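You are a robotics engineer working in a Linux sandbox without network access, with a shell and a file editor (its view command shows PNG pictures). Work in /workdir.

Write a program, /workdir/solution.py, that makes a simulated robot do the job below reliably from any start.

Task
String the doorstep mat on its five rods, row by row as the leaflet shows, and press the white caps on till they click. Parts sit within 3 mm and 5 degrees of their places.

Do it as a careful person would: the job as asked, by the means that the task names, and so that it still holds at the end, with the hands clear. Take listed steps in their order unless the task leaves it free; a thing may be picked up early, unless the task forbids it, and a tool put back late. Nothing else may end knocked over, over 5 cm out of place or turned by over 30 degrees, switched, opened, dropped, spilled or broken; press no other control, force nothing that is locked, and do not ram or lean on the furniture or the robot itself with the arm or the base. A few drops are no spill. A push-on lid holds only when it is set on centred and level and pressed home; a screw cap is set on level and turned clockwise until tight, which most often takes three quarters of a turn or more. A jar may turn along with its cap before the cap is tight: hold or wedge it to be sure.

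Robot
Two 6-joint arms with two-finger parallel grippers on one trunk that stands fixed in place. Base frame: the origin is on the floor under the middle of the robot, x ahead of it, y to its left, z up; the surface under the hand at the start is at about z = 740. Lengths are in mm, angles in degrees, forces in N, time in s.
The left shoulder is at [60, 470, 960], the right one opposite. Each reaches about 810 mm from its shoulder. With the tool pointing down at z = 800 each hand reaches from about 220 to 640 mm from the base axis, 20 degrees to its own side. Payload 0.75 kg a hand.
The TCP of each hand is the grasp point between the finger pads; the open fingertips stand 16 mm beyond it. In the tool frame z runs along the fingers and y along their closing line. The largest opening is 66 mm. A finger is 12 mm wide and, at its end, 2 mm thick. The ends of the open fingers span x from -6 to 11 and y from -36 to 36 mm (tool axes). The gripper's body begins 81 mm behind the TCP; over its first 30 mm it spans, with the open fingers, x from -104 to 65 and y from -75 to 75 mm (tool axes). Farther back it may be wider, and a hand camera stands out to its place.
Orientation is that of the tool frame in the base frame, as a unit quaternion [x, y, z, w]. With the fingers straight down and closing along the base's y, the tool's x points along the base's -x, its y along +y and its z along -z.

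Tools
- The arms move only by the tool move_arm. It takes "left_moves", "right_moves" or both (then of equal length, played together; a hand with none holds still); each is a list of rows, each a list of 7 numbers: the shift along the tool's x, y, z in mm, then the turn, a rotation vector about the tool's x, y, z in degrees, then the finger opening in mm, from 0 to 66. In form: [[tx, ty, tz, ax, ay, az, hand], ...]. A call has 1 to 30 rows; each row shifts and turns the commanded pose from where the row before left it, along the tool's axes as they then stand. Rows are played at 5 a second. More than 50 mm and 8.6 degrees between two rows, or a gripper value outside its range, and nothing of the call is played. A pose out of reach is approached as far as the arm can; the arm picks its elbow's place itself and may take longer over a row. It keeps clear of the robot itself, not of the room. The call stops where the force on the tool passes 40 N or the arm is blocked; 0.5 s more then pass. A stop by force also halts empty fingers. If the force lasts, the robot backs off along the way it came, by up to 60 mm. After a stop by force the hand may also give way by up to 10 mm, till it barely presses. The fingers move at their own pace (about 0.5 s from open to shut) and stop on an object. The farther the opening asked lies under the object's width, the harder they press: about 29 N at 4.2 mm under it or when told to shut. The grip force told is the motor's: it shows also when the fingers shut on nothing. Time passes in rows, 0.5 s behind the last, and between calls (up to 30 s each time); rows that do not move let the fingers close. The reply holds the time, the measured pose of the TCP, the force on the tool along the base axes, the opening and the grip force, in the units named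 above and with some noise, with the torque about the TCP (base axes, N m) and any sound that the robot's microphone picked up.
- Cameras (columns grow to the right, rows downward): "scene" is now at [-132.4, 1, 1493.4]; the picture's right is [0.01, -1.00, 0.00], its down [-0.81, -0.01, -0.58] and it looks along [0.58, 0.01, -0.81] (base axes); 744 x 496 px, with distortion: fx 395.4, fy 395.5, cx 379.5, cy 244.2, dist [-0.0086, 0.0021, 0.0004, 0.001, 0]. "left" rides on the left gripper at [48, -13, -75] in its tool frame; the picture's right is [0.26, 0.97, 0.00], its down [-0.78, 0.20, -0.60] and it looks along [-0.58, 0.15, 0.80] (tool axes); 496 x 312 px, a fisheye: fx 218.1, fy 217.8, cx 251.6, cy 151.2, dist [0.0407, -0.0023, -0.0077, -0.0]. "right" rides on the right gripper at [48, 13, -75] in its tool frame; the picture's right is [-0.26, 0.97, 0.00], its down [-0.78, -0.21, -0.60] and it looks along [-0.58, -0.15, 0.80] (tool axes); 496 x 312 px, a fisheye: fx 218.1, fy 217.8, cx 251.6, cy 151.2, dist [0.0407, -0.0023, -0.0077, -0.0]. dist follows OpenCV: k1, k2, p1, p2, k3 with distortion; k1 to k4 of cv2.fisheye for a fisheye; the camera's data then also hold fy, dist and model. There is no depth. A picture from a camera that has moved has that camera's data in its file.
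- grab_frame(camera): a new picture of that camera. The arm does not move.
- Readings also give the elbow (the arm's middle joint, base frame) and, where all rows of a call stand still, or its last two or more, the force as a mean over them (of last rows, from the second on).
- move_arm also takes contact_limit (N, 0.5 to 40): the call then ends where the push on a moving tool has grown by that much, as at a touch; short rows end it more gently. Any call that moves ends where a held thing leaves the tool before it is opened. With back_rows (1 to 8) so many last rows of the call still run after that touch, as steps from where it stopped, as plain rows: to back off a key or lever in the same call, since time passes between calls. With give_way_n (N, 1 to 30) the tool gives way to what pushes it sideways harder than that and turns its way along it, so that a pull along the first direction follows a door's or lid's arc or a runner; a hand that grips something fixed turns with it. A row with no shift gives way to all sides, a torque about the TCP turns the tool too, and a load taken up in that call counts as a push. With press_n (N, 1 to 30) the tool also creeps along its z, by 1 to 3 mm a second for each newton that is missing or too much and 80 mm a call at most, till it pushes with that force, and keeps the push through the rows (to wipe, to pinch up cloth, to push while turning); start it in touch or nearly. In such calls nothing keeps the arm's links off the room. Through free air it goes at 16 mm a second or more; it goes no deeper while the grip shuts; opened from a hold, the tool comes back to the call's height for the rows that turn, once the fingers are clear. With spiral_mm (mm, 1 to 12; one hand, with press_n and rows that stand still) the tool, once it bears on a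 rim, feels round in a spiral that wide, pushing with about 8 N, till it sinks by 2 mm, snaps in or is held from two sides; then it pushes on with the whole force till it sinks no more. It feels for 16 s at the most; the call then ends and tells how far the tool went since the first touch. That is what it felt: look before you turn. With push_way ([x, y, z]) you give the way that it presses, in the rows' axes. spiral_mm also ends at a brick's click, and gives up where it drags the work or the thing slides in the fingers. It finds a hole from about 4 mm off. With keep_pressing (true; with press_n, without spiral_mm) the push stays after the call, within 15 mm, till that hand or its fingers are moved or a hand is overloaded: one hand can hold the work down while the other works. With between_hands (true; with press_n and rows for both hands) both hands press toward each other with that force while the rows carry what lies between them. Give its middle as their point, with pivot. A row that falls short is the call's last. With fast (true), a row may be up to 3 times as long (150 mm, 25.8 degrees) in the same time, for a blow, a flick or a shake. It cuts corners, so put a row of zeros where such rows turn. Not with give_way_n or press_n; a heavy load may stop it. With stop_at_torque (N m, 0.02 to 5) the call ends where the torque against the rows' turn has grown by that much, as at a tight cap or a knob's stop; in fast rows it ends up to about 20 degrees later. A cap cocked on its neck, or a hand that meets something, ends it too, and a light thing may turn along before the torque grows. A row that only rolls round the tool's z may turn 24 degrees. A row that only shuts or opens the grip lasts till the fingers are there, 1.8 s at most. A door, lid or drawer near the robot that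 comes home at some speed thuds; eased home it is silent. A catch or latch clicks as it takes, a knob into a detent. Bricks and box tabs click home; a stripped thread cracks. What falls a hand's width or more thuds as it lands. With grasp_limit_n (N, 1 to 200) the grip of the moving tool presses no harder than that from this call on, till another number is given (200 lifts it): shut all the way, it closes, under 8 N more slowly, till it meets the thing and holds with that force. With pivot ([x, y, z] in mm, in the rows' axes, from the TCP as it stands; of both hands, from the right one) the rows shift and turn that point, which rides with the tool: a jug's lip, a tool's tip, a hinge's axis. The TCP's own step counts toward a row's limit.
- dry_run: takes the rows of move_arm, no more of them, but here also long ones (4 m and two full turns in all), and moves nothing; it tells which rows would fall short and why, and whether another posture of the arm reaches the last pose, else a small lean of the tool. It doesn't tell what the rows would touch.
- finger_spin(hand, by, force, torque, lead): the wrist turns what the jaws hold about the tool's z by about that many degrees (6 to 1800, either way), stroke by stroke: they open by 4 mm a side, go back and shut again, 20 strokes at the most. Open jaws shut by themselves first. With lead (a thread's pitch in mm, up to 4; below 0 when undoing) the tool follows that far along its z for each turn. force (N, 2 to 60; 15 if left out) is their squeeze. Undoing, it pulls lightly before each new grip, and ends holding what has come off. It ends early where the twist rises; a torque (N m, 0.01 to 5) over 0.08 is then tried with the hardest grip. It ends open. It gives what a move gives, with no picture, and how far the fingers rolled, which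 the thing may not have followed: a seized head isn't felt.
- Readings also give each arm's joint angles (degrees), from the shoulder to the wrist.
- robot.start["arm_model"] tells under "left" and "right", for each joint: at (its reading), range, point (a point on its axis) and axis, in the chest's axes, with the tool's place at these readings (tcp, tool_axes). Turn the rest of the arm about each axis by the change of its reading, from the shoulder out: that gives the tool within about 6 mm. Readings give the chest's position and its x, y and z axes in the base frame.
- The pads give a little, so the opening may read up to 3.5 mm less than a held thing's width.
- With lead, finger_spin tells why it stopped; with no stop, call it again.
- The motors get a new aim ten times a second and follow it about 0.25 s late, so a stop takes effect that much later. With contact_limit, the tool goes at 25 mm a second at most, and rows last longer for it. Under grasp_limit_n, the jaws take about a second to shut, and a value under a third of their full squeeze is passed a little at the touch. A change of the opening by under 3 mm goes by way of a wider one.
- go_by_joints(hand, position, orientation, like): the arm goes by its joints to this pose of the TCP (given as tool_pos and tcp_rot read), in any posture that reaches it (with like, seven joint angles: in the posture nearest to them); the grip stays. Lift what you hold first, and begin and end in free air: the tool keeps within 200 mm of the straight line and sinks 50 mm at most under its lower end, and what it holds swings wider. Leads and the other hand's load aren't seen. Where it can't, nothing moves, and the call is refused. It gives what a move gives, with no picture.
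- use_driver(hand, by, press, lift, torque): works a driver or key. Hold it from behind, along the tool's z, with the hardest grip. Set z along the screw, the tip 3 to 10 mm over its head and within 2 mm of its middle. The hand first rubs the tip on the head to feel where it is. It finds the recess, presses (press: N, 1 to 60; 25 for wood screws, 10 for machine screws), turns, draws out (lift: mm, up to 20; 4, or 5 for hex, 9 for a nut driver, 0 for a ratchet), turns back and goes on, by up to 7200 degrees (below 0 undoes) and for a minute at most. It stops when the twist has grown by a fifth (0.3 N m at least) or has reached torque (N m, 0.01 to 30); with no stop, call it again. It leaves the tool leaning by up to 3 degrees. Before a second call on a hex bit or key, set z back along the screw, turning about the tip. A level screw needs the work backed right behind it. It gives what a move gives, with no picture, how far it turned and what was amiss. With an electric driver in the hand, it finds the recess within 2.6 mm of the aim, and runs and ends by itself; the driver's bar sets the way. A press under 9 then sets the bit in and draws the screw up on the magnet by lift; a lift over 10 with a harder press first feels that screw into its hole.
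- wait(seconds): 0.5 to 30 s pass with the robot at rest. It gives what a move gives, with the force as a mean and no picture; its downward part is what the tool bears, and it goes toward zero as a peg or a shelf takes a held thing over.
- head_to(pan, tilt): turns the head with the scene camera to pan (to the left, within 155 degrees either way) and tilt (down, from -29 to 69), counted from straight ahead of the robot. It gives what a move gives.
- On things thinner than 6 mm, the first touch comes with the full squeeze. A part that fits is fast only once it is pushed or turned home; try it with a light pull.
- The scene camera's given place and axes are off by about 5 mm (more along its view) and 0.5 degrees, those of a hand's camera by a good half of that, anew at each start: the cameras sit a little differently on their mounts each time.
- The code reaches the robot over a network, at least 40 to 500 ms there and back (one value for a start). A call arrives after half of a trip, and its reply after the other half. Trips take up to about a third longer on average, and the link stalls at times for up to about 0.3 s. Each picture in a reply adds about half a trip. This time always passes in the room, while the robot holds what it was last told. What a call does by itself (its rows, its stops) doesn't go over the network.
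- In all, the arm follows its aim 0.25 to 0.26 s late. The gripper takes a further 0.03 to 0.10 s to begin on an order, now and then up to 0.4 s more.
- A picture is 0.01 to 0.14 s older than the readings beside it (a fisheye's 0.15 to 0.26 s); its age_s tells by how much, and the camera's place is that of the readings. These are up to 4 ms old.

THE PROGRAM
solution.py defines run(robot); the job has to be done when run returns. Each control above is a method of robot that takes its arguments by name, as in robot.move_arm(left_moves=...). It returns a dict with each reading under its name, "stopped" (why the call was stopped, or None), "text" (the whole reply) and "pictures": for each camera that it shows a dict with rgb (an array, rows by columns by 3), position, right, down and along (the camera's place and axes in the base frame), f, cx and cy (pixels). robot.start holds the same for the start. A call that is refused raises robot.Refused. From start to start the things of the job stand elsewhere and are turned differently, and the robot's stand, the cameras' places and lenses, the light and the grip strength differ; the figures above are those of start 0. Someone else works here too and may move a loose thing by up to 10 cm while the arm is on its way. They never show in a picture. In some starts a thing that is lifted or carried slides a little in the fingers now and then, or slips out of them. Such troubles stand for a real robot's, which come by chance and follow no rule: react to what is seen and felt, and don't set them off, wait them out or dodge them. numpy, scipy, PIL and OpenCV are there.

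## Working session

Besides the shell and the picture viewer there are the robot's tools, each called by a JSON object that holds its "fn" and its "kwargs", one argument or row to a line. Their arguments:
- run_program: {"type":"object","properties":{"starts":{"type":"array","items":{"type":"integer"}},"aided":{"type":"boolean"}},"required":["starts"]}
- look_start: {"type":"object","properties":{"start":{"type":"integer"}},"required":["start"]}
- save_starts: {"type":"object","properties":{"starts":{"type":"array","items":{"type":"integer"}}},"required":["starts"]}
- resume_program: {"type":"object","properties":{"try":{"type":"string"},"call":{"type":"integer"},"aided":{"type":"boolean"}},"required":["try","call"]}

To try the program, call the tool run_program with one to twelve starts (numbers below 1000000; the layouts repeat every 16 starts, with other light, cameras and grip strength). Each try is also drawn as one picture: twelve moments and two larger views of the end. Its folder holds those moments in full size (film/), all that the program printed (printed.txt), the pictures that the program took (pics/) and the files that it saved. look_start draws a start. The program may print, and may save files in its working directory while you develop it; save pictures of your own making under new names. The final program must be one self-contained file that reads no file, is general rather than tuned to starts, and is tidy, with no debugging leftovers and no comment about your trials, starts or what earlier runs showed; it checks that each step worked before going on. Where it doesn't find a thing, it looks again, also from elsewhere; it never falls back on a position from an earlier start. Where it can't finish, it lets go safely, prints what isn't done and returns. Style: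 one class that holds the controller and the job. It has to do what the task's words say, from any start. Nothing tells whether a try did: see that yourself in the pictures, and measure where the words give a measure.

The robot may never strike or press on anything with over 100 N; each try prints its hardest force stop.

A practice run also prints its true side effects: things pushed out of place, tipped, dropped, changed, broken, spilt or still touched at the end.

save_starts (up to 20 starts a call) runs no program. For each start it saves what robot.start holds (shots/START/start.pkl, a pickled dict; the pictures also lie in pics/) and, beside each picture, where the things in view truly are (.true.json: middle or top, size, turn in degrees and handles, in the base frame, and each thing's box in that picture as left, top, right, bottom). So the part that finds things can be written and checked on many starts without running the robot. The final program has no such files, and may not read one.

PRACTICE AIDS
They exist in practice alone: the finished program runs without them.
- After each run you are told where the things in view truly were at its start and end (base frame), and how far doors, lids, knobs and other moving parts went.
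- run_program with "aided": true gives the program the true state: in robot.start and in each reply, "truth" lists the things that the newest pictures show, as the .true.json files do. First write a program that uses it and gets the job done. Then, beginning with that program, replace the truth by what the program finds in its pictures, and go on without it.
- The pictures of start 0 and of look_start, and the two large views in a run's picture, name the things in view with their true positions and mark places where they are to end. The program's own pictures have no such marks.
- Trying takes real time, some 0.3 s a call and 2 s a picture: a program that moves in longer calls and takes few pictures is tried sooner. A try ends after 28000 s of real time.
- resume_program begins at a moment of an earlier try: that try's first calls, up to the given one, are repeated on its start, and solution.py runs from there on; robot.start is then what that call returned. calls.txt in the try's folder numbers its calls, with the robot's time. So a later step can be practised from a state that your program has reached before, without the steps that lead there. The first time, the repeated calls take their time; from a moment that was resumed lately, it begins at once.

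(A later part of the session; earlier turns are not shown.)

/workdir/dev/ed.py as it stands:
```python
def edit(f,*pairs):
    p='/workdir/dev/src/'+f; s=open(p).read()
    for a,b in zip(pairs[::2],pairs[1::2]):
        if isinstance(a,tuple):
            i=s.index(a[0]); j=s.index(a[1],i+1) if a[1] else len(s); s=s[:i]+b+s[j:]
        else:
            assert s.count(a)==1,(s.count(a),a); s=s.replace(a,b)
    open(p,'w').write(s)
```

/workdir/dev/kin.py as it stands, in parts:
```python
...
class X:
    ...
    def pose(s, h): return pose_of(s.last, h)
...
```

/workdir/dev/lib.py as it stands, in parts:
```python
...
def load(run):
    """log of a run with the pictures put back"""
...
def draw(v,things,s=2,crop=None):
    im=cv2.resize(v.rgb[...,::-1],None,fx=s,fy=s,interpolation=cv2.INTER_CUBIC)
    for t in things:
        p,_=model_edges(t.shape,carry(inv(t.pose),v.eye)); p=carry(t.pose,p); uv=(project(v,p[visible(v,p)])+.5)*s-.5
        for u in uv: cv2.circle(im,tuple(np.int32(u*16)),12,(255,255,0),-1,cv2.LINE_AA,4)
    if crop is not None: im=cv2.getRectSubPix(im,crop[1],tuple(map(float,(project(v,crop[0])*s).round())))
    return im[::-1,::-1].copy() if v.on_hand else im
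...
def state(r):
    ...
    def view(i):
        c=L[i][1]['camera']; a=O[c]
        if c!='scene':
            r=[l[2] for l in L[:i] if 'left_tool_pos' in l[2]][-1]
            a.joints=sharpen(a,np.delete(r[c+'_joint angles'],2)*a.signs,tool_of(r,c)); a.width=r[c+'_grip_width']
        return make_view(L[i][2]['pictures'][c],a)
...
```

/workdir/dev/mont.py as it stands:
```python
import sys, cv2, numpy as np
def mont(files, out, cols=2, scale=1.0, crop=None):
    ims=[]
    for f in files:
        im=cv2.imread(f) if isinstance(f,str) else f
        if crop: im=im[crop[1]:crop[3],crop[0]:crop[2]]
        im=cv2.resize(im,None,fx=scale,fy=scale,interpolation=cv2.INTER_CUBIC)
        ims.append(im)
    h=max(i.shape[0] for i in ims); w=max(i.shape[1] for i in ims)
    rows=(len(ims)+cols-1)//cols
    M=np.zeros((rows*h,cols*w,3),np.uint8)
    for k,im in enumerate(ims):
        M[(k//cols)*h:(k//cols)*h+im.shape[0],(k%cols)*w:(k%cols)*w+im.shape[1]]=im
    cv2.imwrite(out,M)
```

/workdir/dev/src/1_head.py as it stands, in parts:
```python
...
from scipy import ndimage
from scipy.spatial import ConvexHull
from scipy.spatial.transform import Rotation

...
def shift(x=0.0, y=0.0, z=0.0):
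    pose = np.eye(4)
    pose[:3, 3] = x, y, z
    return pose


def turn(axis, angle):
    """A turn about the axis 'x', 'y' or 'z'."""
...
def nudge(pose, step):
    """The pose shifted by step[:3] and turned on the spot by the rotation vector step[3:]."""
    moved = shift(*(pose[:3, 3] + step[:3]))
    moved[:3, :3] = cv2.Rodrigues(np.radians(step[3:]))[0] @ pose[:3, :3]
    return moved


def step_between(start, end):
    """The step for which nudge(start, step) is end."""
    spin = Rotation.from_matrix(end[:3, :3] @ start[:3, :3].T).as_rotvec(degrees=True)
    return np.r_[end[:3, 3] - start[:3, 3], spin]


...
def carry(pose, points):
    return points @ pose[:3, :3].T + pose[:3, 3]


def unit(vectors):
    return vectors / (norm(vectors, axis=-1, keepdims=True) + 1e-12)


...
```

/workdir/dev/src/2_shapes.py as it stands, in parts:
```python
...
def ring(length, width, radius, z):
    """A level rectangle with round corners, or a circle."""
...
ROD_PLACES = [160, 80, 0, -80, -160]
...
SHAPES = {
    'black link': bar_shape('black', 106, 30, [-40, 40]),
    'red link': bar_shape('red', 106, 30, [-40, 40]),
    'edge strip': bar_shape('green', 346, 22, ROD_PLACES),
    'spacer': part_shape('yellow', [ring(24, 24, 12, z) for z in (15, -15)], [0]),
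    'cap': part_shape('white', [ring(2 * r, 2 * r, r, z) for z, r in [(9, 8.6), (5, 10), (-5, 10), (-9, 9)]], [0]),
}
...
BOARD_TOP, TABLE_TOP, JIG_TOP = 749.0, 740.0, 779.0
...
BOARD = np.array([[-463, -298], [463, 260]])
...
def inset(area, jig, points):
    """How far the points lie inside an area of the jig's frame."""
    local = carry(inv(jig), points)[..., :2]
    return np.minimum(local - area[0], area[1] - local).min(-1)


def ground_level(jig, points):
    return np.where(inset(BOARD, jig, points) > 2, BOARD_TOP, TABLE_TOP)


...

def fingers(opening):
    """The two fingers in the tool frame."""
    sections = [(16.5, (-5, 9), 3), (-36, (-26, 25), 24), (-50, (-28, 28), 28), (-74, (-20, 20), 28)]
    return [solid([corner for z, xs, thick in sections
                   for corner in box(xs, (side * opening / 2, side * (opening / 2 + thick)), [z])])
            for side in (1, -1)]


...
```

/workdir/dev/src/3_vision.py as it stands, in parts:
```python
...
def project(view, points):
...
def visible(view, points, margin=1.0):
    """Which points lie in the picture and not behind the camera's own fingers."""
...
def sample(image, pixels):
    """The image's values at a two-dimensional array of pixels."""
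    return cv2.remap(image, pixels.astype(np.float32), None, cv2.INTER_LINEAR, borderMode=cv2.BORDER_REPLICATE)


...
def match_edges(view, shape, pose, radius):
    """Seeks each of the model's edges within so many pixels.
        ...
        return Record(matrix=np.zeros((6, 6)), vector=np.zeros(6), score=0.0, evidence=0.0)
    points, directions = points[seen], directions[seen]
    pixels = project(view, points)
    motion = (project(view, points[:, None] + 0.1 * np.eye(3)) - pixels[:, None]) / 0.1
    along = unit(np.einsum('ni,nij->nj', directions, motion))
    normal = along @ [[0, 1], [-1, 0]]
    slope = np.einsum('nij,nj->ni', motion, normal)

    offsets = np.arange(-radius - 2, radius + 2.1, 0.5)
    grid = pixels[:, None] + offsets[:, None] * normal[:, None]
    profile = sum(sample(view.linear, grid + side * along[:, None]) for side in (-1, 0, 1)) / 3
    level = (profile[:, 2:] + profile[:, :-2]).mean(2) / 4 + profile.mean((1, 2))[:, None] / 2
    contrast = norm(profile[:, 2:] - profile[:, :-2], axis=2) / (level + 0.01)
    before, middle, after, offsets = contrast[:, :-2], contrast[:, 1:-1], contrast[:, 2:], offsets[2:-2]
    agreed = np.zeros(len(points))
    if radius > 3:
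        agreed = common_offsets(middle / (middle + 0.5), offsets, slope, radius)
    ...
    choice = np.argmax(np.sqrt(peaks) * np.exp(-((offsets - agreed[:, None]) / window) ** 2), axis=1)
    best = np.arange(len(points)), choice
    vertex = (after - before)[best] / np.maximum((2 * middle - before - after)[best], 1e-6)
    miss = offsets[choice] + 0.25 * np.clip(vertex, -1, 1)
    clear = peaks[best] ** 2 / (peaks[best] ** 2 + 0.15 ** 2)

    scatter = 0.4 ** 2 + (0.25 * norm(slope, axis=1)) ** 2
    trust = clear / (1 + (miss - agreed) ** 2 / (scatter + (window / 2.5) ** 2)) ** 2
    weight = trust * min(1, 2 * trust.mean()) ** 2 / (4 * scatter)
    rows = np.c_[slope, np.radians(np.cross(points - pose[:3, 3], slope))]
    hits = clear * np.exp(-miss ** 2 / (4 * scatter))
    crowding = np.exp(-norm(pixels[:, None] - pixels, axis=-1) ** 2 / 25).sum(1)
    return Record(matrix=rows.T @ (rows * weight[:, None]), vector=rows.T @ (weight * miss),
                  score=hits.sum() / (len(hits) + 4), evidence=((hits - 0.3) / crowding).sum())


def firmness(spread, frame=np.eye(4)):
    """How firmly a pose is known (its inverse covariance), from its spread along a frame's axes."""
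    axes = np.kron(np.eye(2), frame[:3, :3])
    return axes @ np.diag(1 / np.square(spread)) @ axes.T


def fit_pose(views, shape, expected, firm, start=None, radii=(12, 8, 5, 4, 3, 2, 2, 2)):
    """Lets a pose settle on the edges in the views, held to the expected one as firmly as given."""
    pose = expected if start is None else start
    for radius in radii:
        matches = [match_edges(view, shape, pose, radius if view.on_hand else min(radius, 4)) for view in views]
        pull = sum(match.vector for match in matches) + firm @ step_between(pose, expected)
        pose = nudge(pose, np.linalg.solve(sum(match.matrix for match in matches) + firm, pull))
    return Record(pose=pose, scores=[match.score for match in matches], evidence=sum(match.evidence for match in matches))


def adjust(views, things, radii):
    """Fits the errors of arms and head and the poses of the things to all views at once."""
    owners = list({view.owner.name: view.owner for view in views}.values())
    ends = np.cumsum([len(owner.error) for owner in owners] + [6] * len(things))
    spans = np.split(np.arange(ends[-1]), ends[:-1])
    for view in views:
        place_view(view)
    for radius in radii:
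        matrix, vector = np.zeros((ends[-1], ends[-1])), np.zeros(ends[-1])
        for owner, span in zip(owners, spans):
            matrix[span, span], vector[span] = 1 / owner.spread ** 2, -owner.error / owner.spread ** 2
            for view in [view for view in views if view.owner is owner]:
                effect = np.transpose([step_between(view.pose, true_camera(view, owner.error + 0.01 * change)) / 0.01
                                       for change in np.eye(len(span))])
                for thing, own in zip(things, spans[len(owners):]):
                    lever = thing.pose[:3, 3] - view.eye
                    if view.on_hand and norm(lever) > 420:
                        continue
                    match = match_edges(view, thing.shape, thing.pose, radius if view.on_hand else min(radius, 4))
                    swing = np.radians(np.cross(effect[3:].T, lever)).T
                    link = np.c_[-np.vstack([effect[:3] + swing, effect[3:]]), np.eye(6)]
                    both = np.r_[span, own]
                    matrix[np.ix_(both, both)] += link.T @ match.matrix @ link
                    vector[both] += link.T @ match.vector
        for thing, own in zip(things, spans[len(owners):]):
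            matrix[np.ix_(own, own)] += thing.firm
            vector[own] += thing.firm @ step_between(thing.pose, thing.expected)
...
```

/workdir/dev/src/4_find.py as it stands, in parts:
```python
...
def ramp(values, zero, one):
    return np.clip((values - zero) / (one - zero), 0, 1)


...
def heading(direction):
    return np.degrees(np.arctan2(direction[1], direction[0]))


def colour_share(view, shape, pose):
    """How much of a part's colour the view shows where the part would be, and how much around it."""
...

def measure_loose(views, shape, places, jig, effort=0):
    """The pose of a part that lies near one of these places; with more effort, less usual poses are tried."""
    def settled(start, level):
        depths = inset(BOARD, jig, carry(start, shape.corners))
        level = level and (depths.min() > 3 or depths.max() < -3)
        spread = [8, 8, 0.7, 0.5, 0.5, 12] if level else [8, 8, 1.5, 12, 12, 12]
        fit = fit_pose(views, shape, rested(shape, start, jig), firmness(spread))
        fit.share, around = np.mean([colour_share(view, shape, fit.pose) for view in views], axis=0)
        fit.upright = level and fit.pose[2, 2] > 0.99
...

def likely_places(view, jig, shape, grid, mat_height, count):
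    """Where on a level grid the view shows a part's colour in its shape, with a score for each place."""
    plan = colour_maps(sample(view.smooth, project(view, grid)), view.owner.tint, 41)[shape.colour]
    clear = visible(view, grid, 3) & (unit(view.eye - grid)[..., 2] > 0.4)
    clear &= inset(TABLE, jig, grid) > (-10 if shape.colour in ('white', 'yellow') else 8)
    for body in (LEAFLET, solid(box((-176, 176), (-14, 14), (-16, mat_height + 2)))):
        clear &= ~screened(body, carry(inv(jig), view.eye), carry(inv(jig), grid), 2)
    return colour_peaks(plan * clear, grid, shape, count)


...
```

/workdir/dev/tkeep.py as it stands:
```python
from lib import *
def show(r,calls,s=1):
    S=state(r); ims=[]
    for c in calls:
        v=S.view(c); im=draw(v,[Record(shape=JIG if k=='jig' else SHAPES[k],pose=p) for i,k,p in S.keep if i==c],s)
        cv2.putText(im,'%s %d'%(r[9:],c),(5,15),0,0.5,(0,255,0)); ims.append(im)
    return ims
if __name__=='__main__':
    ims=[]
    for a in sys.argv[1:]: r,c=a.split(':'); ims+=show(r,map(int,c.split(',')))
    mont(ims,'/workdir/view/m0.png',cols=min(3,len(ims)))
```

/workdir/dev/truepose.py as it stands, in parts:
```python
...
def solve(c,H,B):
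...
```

```bash
cd /workdir/dev; python - <<'E'
from ed import edit
edit('2_shapes.py',"[(9, 8.6), (5, 10), (-5, 10), (-9, 9)]","[(9, 8.6), (4.5, 10), (-7.5, 10), (-9, 9.3)]",
("def ground_level","def fingers"),'''def hover(shape, pose, jig, border=0):
    """How high a part floats over the table or the board, of which a border is left out."""
    points = carry(pose, shape.skin)
    return (points[:, 2] - np.where(inset(BOARD, jig, points) > border, BOARD_TOP, TABLE_TOP)).min()


def rested(shape, pose, jig, border=0):
    return shift(z=-hover(shape, pose, jig, border)) @ pose


''')
edit('3_vision.py',
"    crowding = np.exp(-norm(pixels[:, None] - pixels, axis=-1) ** 2 / 25).sum(1)\n","",
"    weight = trust * min(1, 2 * trust.mean()) ** 2 / (4 * scatter)\n",
"    crowding = np.exp(-cdist(pixels, pixels, 'sqeuclidean') / 25).sum(1)\n    weight = trust * min(1, 2 * trust.mean()) ** 2 / (2 * scatter * np.maximum(crowding, 2))\n")
edit('1_head.py',"from scipy.spatial.transform","from scipy.spatial.distance import cdist\nfrom scipy.spatial.transform")
edit('4_find.py',("def measure_loose","def likely_places"),
'''def hole_fit(view, shape, pose):
    """From -1 to 1, how well the end that a cap turns to the view shows a hole or none, as it should."""
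    facing = unit(carry(inv(pose), view.eye))[2]
    points = carry(pose, np.array([ring(2 * r, 2 * r, r, np.sign(facing) * shape.height / 2) for r in (1, 2.2, 6.3)]))
    if abs(facing) < 0.35 or not visible(view, points).all():
        return 0
    light = np.log(sample(view.smooth, project(view, points))[..., 0] + 4)
    return np.sign(facing) * (1 - 2 * ramp(np.percentile(light[2], 30) - light[:2].min(), 0.05, 0.17))


def measure_loose(views, shape, places, jig, effort=0):
    """The pose of a part that lies near one of these places; with more effort, less usual poses are tried."""
    def settled(start, level):
        depths = inset(BOARD, jig, carry(start, shape.corners))
        start = rested(shape, start, jig, 9 if level else 2)
        level = level and (depths.min() > 3 or depths.max() < -3)
        fit = fit_pose(views, shape, start, firmness([8, 8, 0.7, 0.5, 0.5, 12] if level else [8, 8, 1.5, 12, 12, 12]))
        fit.share, around = np.mean([colour_share(view, shape, fit.pose) for view in views], axis=0)
        fit.upright = level and fit.pose[2, 2] > 0.99
        unsupported = max(hover(shape, fit.pose, jig, -4), -hover(shape, fit.pose, jig, 4))
        fit.merit = fit.evidence / len(views) + 15 * (fit.share - around) - np.clip(unsupported, 1, 6)
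        fit.merit += 2 * level + fit.upright / 2
        if shape.colour == 'white':
            fit.merit += 1.5 * sum(hole_fit(view, shape, fit.pose) for view in views)
        return fit

    stances = [np.eye(4)]
    if not shape.round:
        stances = [shift(slide) @ turn('x', roll) for slide in ((0, -12, 12) if effort else [0]) for roll in (0, 90)]
    elif effort:
        stances += [turn('z', yaw) @ turn('x', 90) for yaw in range(0, 360, 30)]
        stances += [turn('x', 180)] * (shape.colour == 'white')
    fits = [settled(place @ stance, True) for place in places for stance in stances]
    random = np.random.default_rng(0)
    for _ in range(2 * effort):
        fits = sorted(fits, key=lambda fit: -fit.merit)[:3]
        if fits[0].upright and min(fits[0].scores) > 0.62:
            break
        for fit, size in product(fits[:], (0.3, 0.3, 0.5, 0.5, 1, 1, 1, 1)):
            step = size * random.normal(size=6) * ([4, 4, 4, 40, 40, 0] if shape.round else [10, 6, 6, 25, 8, 8])
            fits.append(settled(fit.pose @ nudge(np.eye(4), step), False))
        place = shift(*fits[0].pose[:3, 3]) @ turn('z', heading(fits[0].pose[:3, 0]))
        fits += [settled(shift(*random.normal(size=2) * (3 if shape.round else 9)) @ place @ stance, True)
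                 for stance in 3 * stances[:2] + stances]
    return max(fits, key=lambda fit: fit.merit)


''')
E
export OMP_NUM_THREADS=1; time python tinsp.py A "d.kind=='cap'"
```

```text
t 1.1590117275714875 6.033464193344116
3_start1:679 cap [-0.  0. -0.] tilt 0/0 [0.04] 0.00
3_start6:856 cap [0. 0. 1.] tilt 28/90 [0.36 0.51] 0.95
4_start15:677 cap [ 0.  0. -0.] tilt 0/0 [0.53 0.59] 1.00
4_start15:708 cap [ 1. -4. -0.] tilt 0/0 [0.66] 0.93
4_start15:839 cap [ 4. -2. -0.] tilt 0/0 [0.62] 1.00
4_start15:870 cap [ 4. -1. -1.] tilt 30/33 [0.58 0.64] 1.00
4_start5:838 cap [-0. -0. -0.] tilt 90/0 [0.55 0.41] 0.87
4_start5:979 cap [-0. -0. -0.] tilt 0/0 [0.28 0.39] 0.85
4_start7:717 cap [-2.  2. -0.] tilt 0/0 [0.57] 1.00
4_start9:793 cap [ 3. -5. -2.] tilt 5/0 [0.69] 0.56
real	0m26.573s
user	0m48.707s
sys	0m0.209s
```

View /workdir/view/m0.png

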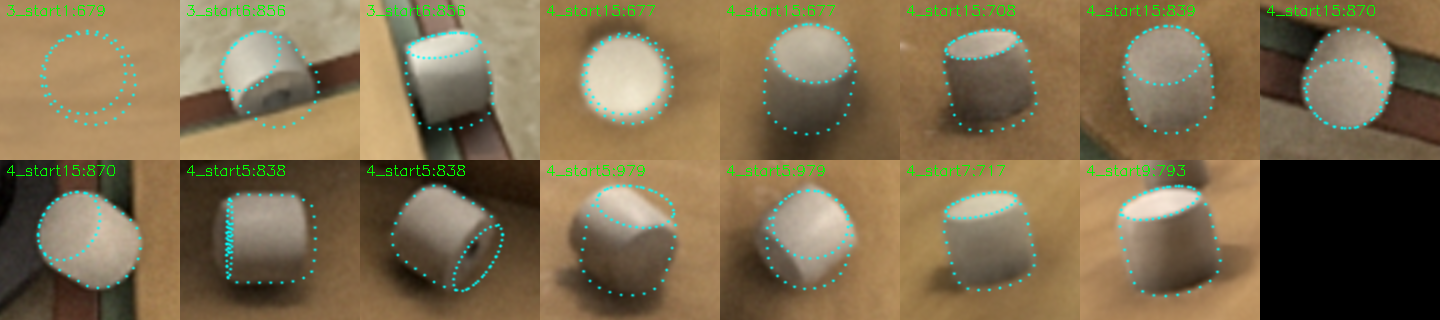

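```bash
cd /workdir/dev; python - <<'E'
from ed import edit
edit('3_vision.py',("def fit_pose","def adjust"),
'''def fit_pose(views, shape, expected, firm, start=None, radii=(12, 8, 5, 4, 3, 2, 2, 2)):
    """Lets a pose settle on the edges in the views, held to the expected one as firmly as given.

    Several views may disagree by about a millimetre, so each has a slip of its own.
    """
    pose, slips = expected if start is None else start, np.zeros((len(views), 3))
    slip_firm = 1.5 if len(views) > 1 else 1e4
    links = [np.c_[np.eye(6), np.kron(own, np.eye(6, 3))] for own in np.eye(len(views))]
    for radius in radii:
        matches = [match_edges(view, shape, shift(*slip) @ pose, radius) for view, slip in zip(views, slips)]
        matrix = block_diag(firm, slip_firm * np.eye(slips.size))
        vector = np.r_[firm @ step_between(pose, expected), -slip_firm * slips.ravel()]
        for link, match in zip(links, matches):
            matrix, vector = matrix + link.T @ match.matrix @ link, vector + link.T @ match.vector
        step = np.linalg.solve(matrix, vector)
        pose, slips = nudge(pose, step[:6]), slips + step[6:].reshape(-1, 3)
    return Record(pose=pose, seen=[shift(*slip) @ pose for slip in slips], scores=[match.score for match in matches],
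                  evidence=sum(match.evidence for match in matches))


''',"thing.pose, radius if view.on_hand else min(radius, 4))","thing.pose, radius)",
"    offsets = np.arange(-radius - 2,","    radius = radius if view.on_hand else min(radius, 4)\n    offsets = np.arange(-radius - 2,")
edit('1_head.py',"from scipy.spatial import","from scipy.linalg import block_diag\nfrom scipy.spatial import")
edit('4_find.py',"sum(hole_fit(view, shape, fit.pose) for view in views)","sum(hole_fit(view, shape, pose) for view, pose in zip(views, fit.seen))",
"fit.evidence / len(views) + 15","fit.evidence + 15")
E
export OMP_NUM_THREADS=1; time python tinsp.py A "d.kind=='cap'"
```

```text
t 1.2319457173347472 6.357416868209839
3_start1:679 cap [-0.  0. -0.] tilt 0/0 [0.04] 0.00
3_start6:856 cap [ 1. -1.  1.] tilt 97/90 [0.51 0.58] 0.93
4_start15:677 cap [ 0.  0. -0.] tilt 0/0 [0.58 0.63] 1.00
4_start15:708 cap [ 1. -4. -0.] tilt 0/0 [0.66] 0.93
4_start15:839 cap [ 4. -2. -0.] tilt 0/0 [0.62] 1.00
4_start15:870 cap [ 4. -1. -1.] tilt 33/33 [0.63 0.67] 1.00
4_start5:838 cap [-0. -0. -0.] tilt 90/0 [0.56 0.43] 0.87
4_start5:979 cap [-0. -0. -0.] tilt 86/0 [0.6  0.58] 0.87
4_start7:717 cap [-2.  2. -0.] tilt 0/0 [0.56] 1.00
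4_start9:793 cap [ 3. -5. -2.] tilt 5/0 [0.69] 0.56
real	0m27.941s
user	0m51.638s
sys	0m0.218s
```

View /workdir/view/m0.png

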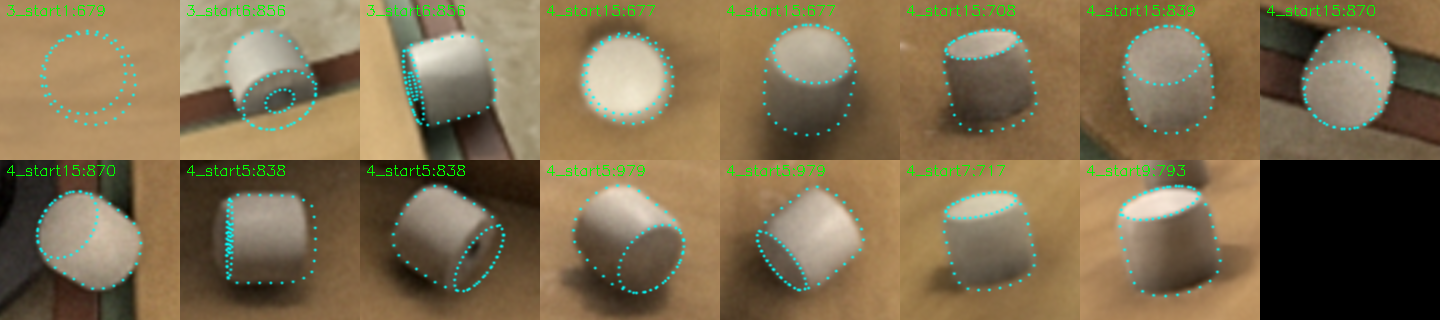

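```bash
cd /workdir/dev; awk '$1>800 && $1<839' ../runs/014_start5/log.txt | grep -v "changes\|sits" | cut -c1-150 | tail -22; export OMP_NUM_THREADS=1; time python tinsp.py A "d.kind!='cap' and (d.kind!='spacer' or i%3==0)" | cut -c1-80
```

```text
821    depth 15.01 False
822     glide [0.0 0.0 -4.0] miss [0.8 0.1 3.9 0.2 -0.3 -0.1] F [4.8 4.2 10.8] w 18.50 q3 46.75
822    depth 15.11 False
823     glide [0.0 0.0 -4.0] miss [0.5 0.2 3.9 0.3 -0.3 -0.1] F [4.9 3.1 11.0] w 18.50 q3 47.13
823    depth 15.26 False
824     glide [0.0 0.0 -4.0] miss [0.5 0.3 4.1 0.2 -0.2 -0.0] F [4.6 2.2 12.4] w 18.50 q3 47.28
824    depth 15.17 False
825     glide [0.0 0.0 -4.0] miss [-0.3 -0.0 3.9 0.6 -0.4 0.1] F [6.2 5.9 13.0] w 18.50 q3 48.56
825    depth 15.29 False
826     glide [0.0 0.0 -4.0] miss [-0.0 0.0 3.9 0.2 -0.2 0.1] F [4.7 4.3 14.5] w 18.50 q3 49.08
826    depth 15.39 False
827     glide [0.0 0.0 -4.0] miss [0.3 0.1 3.9 0.1 -0.2 0.2] F [2.6 2.7 15.6] w 18.50 q3 49.34
827    depth 15.47 False
828     glide [0.0 0.0 -4.0] miss [0.9 -0.1 4.1 0.2 -0.2 -0.0] F [1.5 1.2 16.3] w 18.50 q3 49.50
828    depth 15.39 False
830   held [0.24 0.02 -0.20 -0.02 0.27 0.02] 0.68 at [559.3 61.8 928.9]
832     glide [0.0 0.0 37.7] miss [-3.5 -3.6 -31.4 -1.9 2.8 -0.4] F [-9.8 -11.4 -2.7] w 30.40 q3 46.36
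833     travel [250.0 -520.0 1050.0] miss [1.3 3.7 -7.5 -0.1 1.0 -0.2] w 30.40
835     travel [492.3 61.7 1020.8] miss [0.7 0.7 -4.2 1.2 -0.3 0.3] w 65.50
836   found cap [481.0 -29.1 758.0] 0.47 scene
837     travel [464.1 -12.1 823.8] miss [1.3 0.6 -3.2 0.5 0.3 -0.1] w 65.50
838   inspect cap [480.5 -30.7 759.1] [-0.5 -1.6 1.1] up 0.00 [0.60] 0.92
t 1.0847049466856233 16.76108455657959
3_start1:81 black [ 1. -1. -0.] tilt 0/0 [0.76] 0.39
3_start1:349 black [-1. -0. -1.] tilt 8/8 [0.74 0.74] 0.98
3_start1:399 black [-1. -1.  0.] tilt 2/0 [0.72] 1.00
3_start1:561 red l [-0. -0.  2.] tilt 8/8 [0.8  0.84] 1.00
3_start10:129 black [ 2. -0. -1.] tilt 90/90 [0.69 0.8 ] 0.69
3_start11:119 black [ 1.  0. -0.] tilt 0/0 [0.76] 0.99
3_start15:296 red l [ 4. -0. -0.] tilt 0/0 [0.74] 1.00
3_start15:366 black [-2. -1.  0.] tilt 1/0 [0.7] 1.00
3_start15:480 space [-4.  0. -0.] tilt 0/0 [0.75] 0.92
3_start3:373 red l [-2. -1.  2.] tilt 1/0 [0.78] 1.00
3_start3:408 black [ 1.  0. -1.] tilt 0/0 [0.88] 0.54
3_start6:81 black [-86. -79.  -3.] tilt 90/0 [0.08] 0.00
3_start6:360 black [ 0.  0. -0.] tilt 1/0 [0.72 0.82] 1.00
3_start6:514 red l [ 1. -0. -0.] tilt 2/0 [0.74] 1.00
3_start6:550 red l [-1. -0.  1.] tilt 1/0 [0.72] 1.00
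4_start10:165 black [-2. 62.  4.] tilt 72/0 [0.15] 0.00
4_start10:368 black [-0.  0. -1.] tilt 90/90 [0.67 0.7 ] 0.98
4_start10:385 black [-1. -0. -1.] tilt 90/90 [0.68 0.73] 0.97
4_start10:401 black [-1.  0. -1.] tilt 90/90 [0.7  0.73] 0.98
4_start15:81 black [-3.  2. -0.] tilt 0/0 [0.8] 1.00
4_start15:115 black [-4.  2.  0.] tilt 0/0 [0.67] 1.00
4_start15:211 space [-2.  3.  0.] tilt 0/0 [0.71] 1.00
4_start15:405 black [-3. -0.  2.] tilt 1/0 [0.71] 1.00
4_start4:142 black [ 1.  1. -1.] tilt 1/0 [0.61 0.69] 0.78
4_start4:167 black [ 2.  0. -1.] tilt 90/90 [0.83 0.8 ] 0.99
4_start4:381 black [ 2.  0. -1.] tilt 10/10 [0.55 0.71] 1.00
4_start4:415 black [ 1. -0. -1.] tilt 91/90 [0.78 0.7 ] 0.71
4_start4:453 black [ 1. -0. -1.] tilt 90/90 [0.67 0.66 0.66] 0.33
4_start4:489 black [ 1. -0. -1.] tilt 90/90 [0.66 0.66] 0.27
4_start4:523 black [ 0. -0. -1.] tilt 92/90 [0.75 0.73] 0.73
4_start4:561 black [ 0. -0. -1.] tilt 92/90 [0.76 0.74] 0.76
4_start4:599 black [ 0. -0. -1.] tilt 92/90 [0.74 0.73] 0.68
4_start4:637 black [ 0. 15. -1.] tilt 90/90 [0.61] 0.48
4_start4:669 black [ 1. -0. -1.] tilt 92/90 [0.66 0.75] 0.61
4_start4:679 black [ 1. -0. -1.] tilt 90/90 [0.67] 0.19
4_start5:122 black [1. 1. 0.] tilt 0/0 [0.74] 0.33
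4_start7:347 black [-0. -0. -1.] tilt 11/9 [0.71 0.71] 0.86
4_start7:451 red l [-1. -1.  2.] tilt 8/7 [0.76 0.79] 1.00
4_start7:509 red l [-0. -1.  1.] tilt 90/90 [0.79 0.71] 1.00
4_start9:81 black [  5. -74.  -4.] tilt 90/0 [0.27] 0.06
4_start9:554 red l [-0. -0.  1.] tilt 1/0 [0.71] 1.00
4_start9:613 red l [-0. -1.  2.] tilt 12/14 [0.78] 1.00
real	1m42.226s
user	3m19.198s
sys	0m0.416s
```

```bash
cd /workdir/dev; grep jig ../runs/014_start5/log.txt; awk '$1>790 && $1<820' ../runs/014_start5/log.txt | grep -v "changes\|sits\|  depth" | cut -c1-130 | tail -24; python tkeep.py 014_start5:807,830,835 2>&1 | tail -1
```

```text
78 jig [555.3 -18.3 778.7] parts 18
795     glide [0.3 4.7 -7.9] miss [1.4 -0.3 5.6 0.2 -0.1 -0.1] F [2.1 2.6 1.9] w 18.50 q3 35.07
796     glide [-1.4 0.3 -5.6] miss [0.4 -0.8 -8.2 -0.3 0.2 0.0] F [5.3 6.1 3.0] w 18.50 q3 37.37
797     glide [-0.4 0.8 8.2] miss [-0.4 0.8 4.1 -0.0 -0.1 0.0] F [-9.6 -11.3 -2.2] w 18.50 q3 35.23
798     glide [0.4 -0.8 -4.1] miss [-0.66 0.70 0.08 -0.07 0.06 0.02] F [2.9 3.1 2.7] w 18.50 q3 35.92
799     glide [0.7 -0.7 -4.0] miss [-0.7 1.1 -0.3 -0.0 0.0 0.1] F [3.2 3.7 2.2] w 18.50 q3 36.67
800     glide [0.7 -1.1 -4.0] miss [0.4 1.1 -0.6 0.1 -0.2 0.1] F [7.0 8.8 6.9] w 18.50 q3 37.64
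801     glide [-0.4 -1.1 -4.0] miss [0.2 1.4 3.8 0.6 -0.4 0.2] F [8.9 11.1 8.8] w 18.50 q3 38.91
803   held [-0.00 0.01 0.02 -0.03 0.10 0.03] 0.70 at [554.2 64.8 940.1]
804     glide [-0.3 -1.3 23.0] miss [-1.4 -3.0 -2.5 -0.4 0.6 -0.2] F [-10.0 -11.4 -2.8] w 18.50 q3 34.55
805     glide [2.9 1.7 -4.5] miss [-0.4 -0.3 1.5 -0.3 0.1 -0.2] F [-4.0 -3.9 0.3] w 18.50 q3 34.11
807   held [-0.15 0.05 0.21 -0.04 0.04 0.03] 0.70 at [555.2 62.1 957.2]
807   probe (4, 0) 2.14 12.00
808     glide [-2.7 -3.0 -8.4] miss [0.6 0.1 -3.4 -0.2 -0.0 0.3] F [11.4 14.7 0.3] w 18.50 q3 40.03
809     glide [-0.6 -0.1 -4.0] miss [0.7 0.3 2.8 0.1 -0.1 0.2] F [11.2 12.7 -0.2] w 18.50 q3 40.70
810     glide [-0.7 -0.3 -4.0] miss [0.4 -0.6 -1.4 -0.0 -0.0 0.0] F [11.8 14.0 0.0] w 18.50 q3 41.79
811     glide [0.0 0.0 -4.0] miss [0.0 -0.3 1.2 0.1 -0.1 -0.1] F [12.0 13.7 1.2] w 18.50 q3 42.70
812     glide [0.0 0.0 -4.0] miss [-0.4 0.3 2.7 0.1 -0.0 -0.1] F [4.8 6.1 -1.4] w 18.50 q3 43.08
813     glide [0.0 0.0 -4.0] miss [-0.4 0.4 3.3 0.1 -0.0 -0.1] F [8.9 10.8 0.8] w 18.50 q3 43.31
814     glide [0.0 0.0 -4.0] miss [0.2 0.3 2.7 0.2 -0.1 0.0] F [8.4 10.6 2.0] w 18.50 q3 43.65
815     glide [0.0 0.0 -4.0] miss [0.2 0.5 2.7 0.2 -0.2 0.1] F [6.8 8.4 2.2] w 18.50 q3 44.08
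816     glide [0.0 0.0 -4.0] miss [0.2 0.0 3.3 0.1 -0.0 -0.1] F [6.4 7.0 2.0] w 18.50 q3 44.33
817     glide [0.0 0.0 -4.0] miss [0.6 0.3 1.5 0.2 -0.3 -0.1] F [7.0 8.4 4.3] w 18.50 q3 44.96
818     glide [0.0 0.0 -4.0] miss [0.6 0.2 3.8 0.3 -0.3 -0.1] F [7.2 7.2 5.8] w 18.50 q3 45.50
819     glide [0.0 0.0 -4.0] miss [0.6 0.0 4.2 0.2 -0.3 -0.0] F [7.3 6.0 8.4] w 18.50 q3 45.84
KeyError: 'camera'
```

View /workdir/view/m0.png

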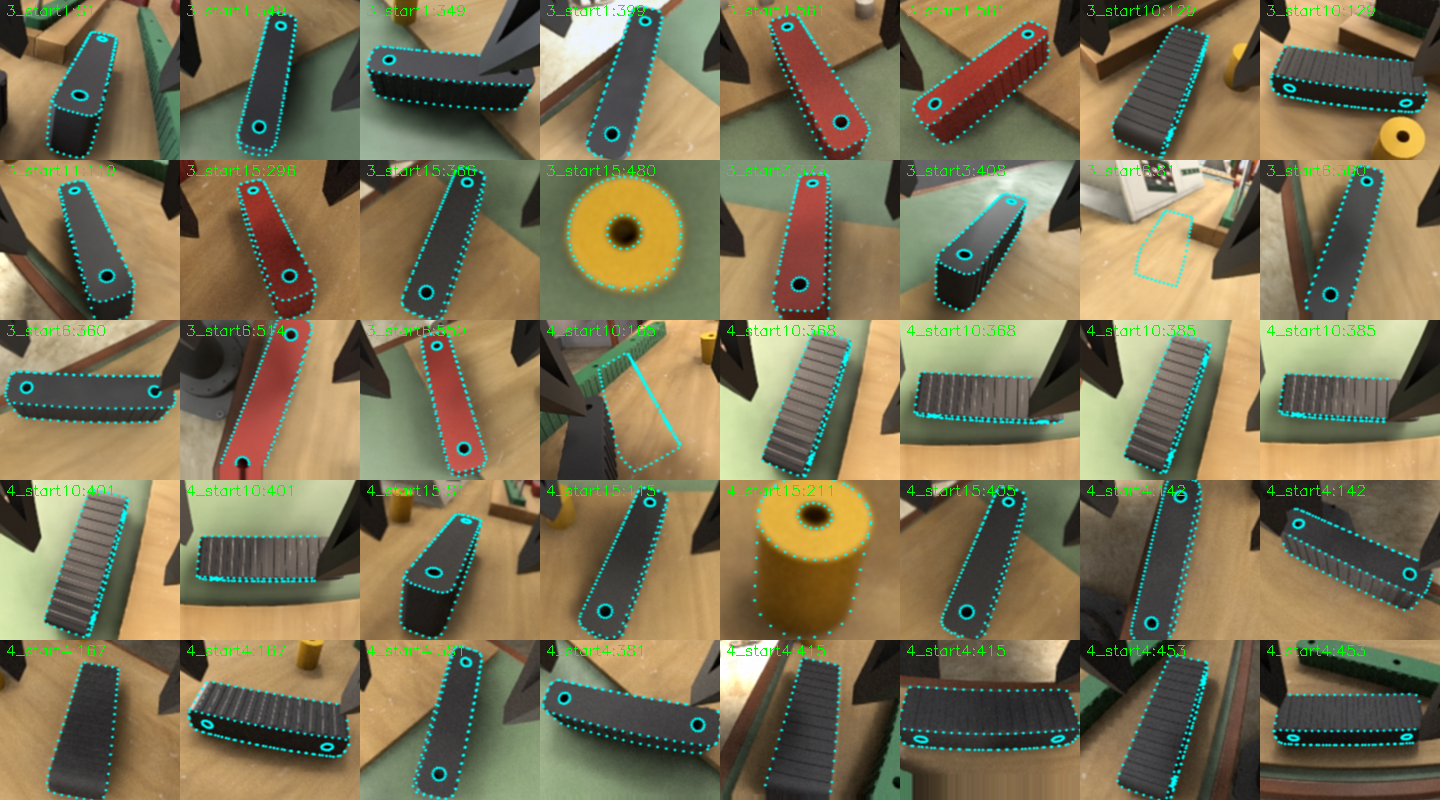

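```bash
cd /workdir/dev; awk '$1>715 && $1<832' ../runs/014_start5/log.txt | grep "PLAN\|held\|probe\|near\|gripped" | cut -c1-120; cat > tk2.py <<'E'
from lib import *
ims=[]
for a in sys.argv[1:]:
    r,cs=a.split(':'); S=state(r)
    for c in map(int,cs.split(',')):
        v=S.view(c); K=[Record(shape=SHAPES[k],pose=p) for i,k,p in S.keep if i==c]
        im=draw(v,K,3); 
        for pl in ROD_PLACES:
            u=(project(v,carry(S.jig,np.array([pl,0,155.])))+.5)*3-.5; cv2.circle(im,tuple(np.int32(np.array(im.shape[1::-1])-1-u)),3,(0,0,255),-1)
        u=np.array(im.shape[1::-1])-project(v,K[0].pose[:3,3]-[0,0,14])*3
        im=cv2.getRectSubPix(im,(360,360),tuple(map(float,u))); cv2.putText(im,'%s %d'%(r[9:],c),(5,15),0,0.5,(0,255,0)); ims.append(im)
mont(ims,'/workdir/view/m0.png',cols=4)
E
python tk2.py 014_start5:$(awk '$1>715 && $1<832 && $2=="held"{print $1}' ../runs/014_start5/log.txt | sed -n '2,3p;13,13p;15,15p' | paste -sd,)
```

```text
716 PLAN 6 cap [656.2 -437.1 758.0] right 4.78 rods [-5.7 0.0 11.9] lean 50 49 depth 12 t 1090
721   near [2.0 3.0 -0.7 -0.1 0.0 -0.0] 0.64
727   gripped 18.50 20.00
729   held [-4.6 -0.1 5.7 -0.0 -5.1 0.1] 0.73 at [663.6 -438.8 784.7]
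733   held [-0.20 -0.00 0.37 -0.05 -0.83 0.05] 0.67 at [556.1 63.4 954.3]
733   probe (0, 0) 2.92 12.00
740   held [0.21 -0.21 -0.18 0.01 0.42 0.03] 0.72 at [556.7 62.2 940.1]
744   held [-0.14 0.03 0.18 -0.06 0.13 0.04] 0.68 at [555.3 62.3 953.9]
744   probe (0, 0) 2.22 12.00
752   held [0.11 -0.08 0.01 -0.02 0.22 0.03] 0.68 at [558.2 63.9 940.2]
755   held [-0.05 0.01 0.03 -0.03 -0.19 0.03] 0.69 at [551.3 61.2 952.0]
755   probe (2, 0.5) 2.00 12.00
764   held [0.02 -0.05 0.02 -0.02 0.04 0.02] 0.70 at [556.5 61.7 940.0]
770   held [-0.26 0.07 0.20 -0.05 -0.13 0.03] 0.70 at [554.6 61.9 955.8]
770   probe (-2, -0.5) 2.08 12.00
778   held [0.07 0.01 0.03 -0.03 0.19 0.03] 0.69 at [559.1 65.7 939.7]
784   held [-0.23 0.02 0.16 -0.03 -0.81 0.03] 0.70 at [556.7 62.2 955.3]
784   probe (0, 2) 2.00 12.00
791   held [0.35 -0.07 -0.27 0.00 0.84 0.01] 0.70 at [556.6 61.7 940.0]
794   held [-0.17 0.06 0.04 -0.04 -0.46 0.02] 0.67 at [553.3 58.6 956.6]
794   probe (0, -2) 2.01 12.00
803   held [-0.00 0.01 0.02 -0.03 0.10 0.03] 0.70 at [554.2 64.8 940.1]
807   held [-0.15 0.05 0.21 -0.04 0.04 0.03] 0.70 at [555.2 62.1 957.2]
807   probe (4, 0) 2.14 12.00
830   held [0.24 0.02 -0.20 -0.02 0.27 0.02] 0.68 at [559.3 61.8 928.9]
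```

View /workdir/view/m0.png

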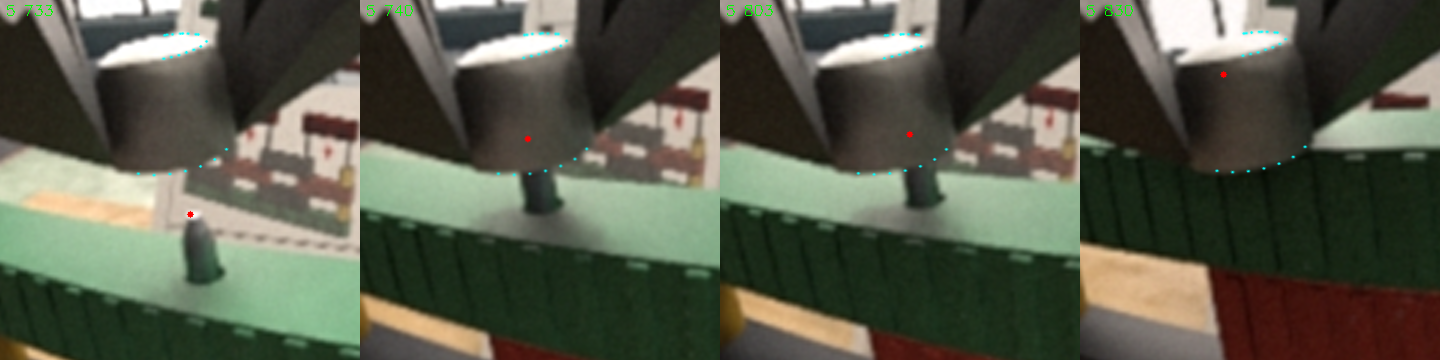

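```bash
cd /workdir/dev; python - <<'E'
import pickle,glob
for f in sorted(glob.glob('/workdir/runs/01[34]_*/log.pkl')):
    L=pickle.load(open(f,'rb'))
    for i,l in enumerate(L):
        t=l[2].get('text','')
        if 'approached as far' in t: print(f.split('/')[3],i,[x[:420] for x in t.split('\n') if 'approached' in x], l[2]['left_joint angles'],l[2]['right_joint angles'])
    print(f.split('/')[3],'thuds',[i for i,l in enumerate(L) if 'thud' in l[2].get('text','')],end='; ')
E
cat > t.py <<'E'
import glob,re,numpy as np,collections
C=collections.defaultdict(list)
for f in sorted(glob.glob('/workdir/runs/01[34]_*/log.txt')):
    for l in open(f):
        if 'PLAN' in l: k=l.split()[3]; C[k].append(0)
        if ' probe ' in l: C[k][-1]+=1
for k in C: print(k,sorted(collections.Counter(C[k]).items()))
E
python t.py
```

```text
013_start0 thuds []; 013_start1 thuds []; 013_start10 thuds []; 013_start11 thuds []; 013_start15 133 ["left hand out of reach, approached as far as the arm can: row 1 (row 1: the arm can't take that pose from this posture; short by 0.0 mm and 3.0 degrees)"] [61.6, 48.8, 0.0, 65.4, 0.7, 60.0, 150.6] [-15.8, -33.4, 0.0, 122.0, 1.0, 90.2, -15.3]
013_start15 thuds []; 013_start3 thuds []; 013_start6 thuds []; 013_start7 thuds []; 014_start10 thuds []; 014_start15 thuds []; 014_start4 thuds []; 014_start5 thuds [831]; 014_start7 thuds []; 014_start9 824 ["right hand out of reach, approached as far as the arm can: row 1 (row 1: the arm can't take that pose from this posture; short by 0.0 mm and 4.0 degrees)"] [-15.4, -30.4, 0.0, 121.0, 0.9, 92.0, -15.6] [40.3, 44.3, 0.0, 62.8, 45.4, 21.6, -52.7]
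014_start9 thuds []; black [(0, 21), (1, 45), (2, 1)]
spacer [(0, 13), (1, 36), (2, 1), (3, 1)]
red [(0, 10), (1, 31), (5, 1)]
edge [(0, 1), (1, 5), (3, 1)]
cap [(0, 11), (1, 22), (2, 1), (4, 3), (7, 1), (8, 1)]
```

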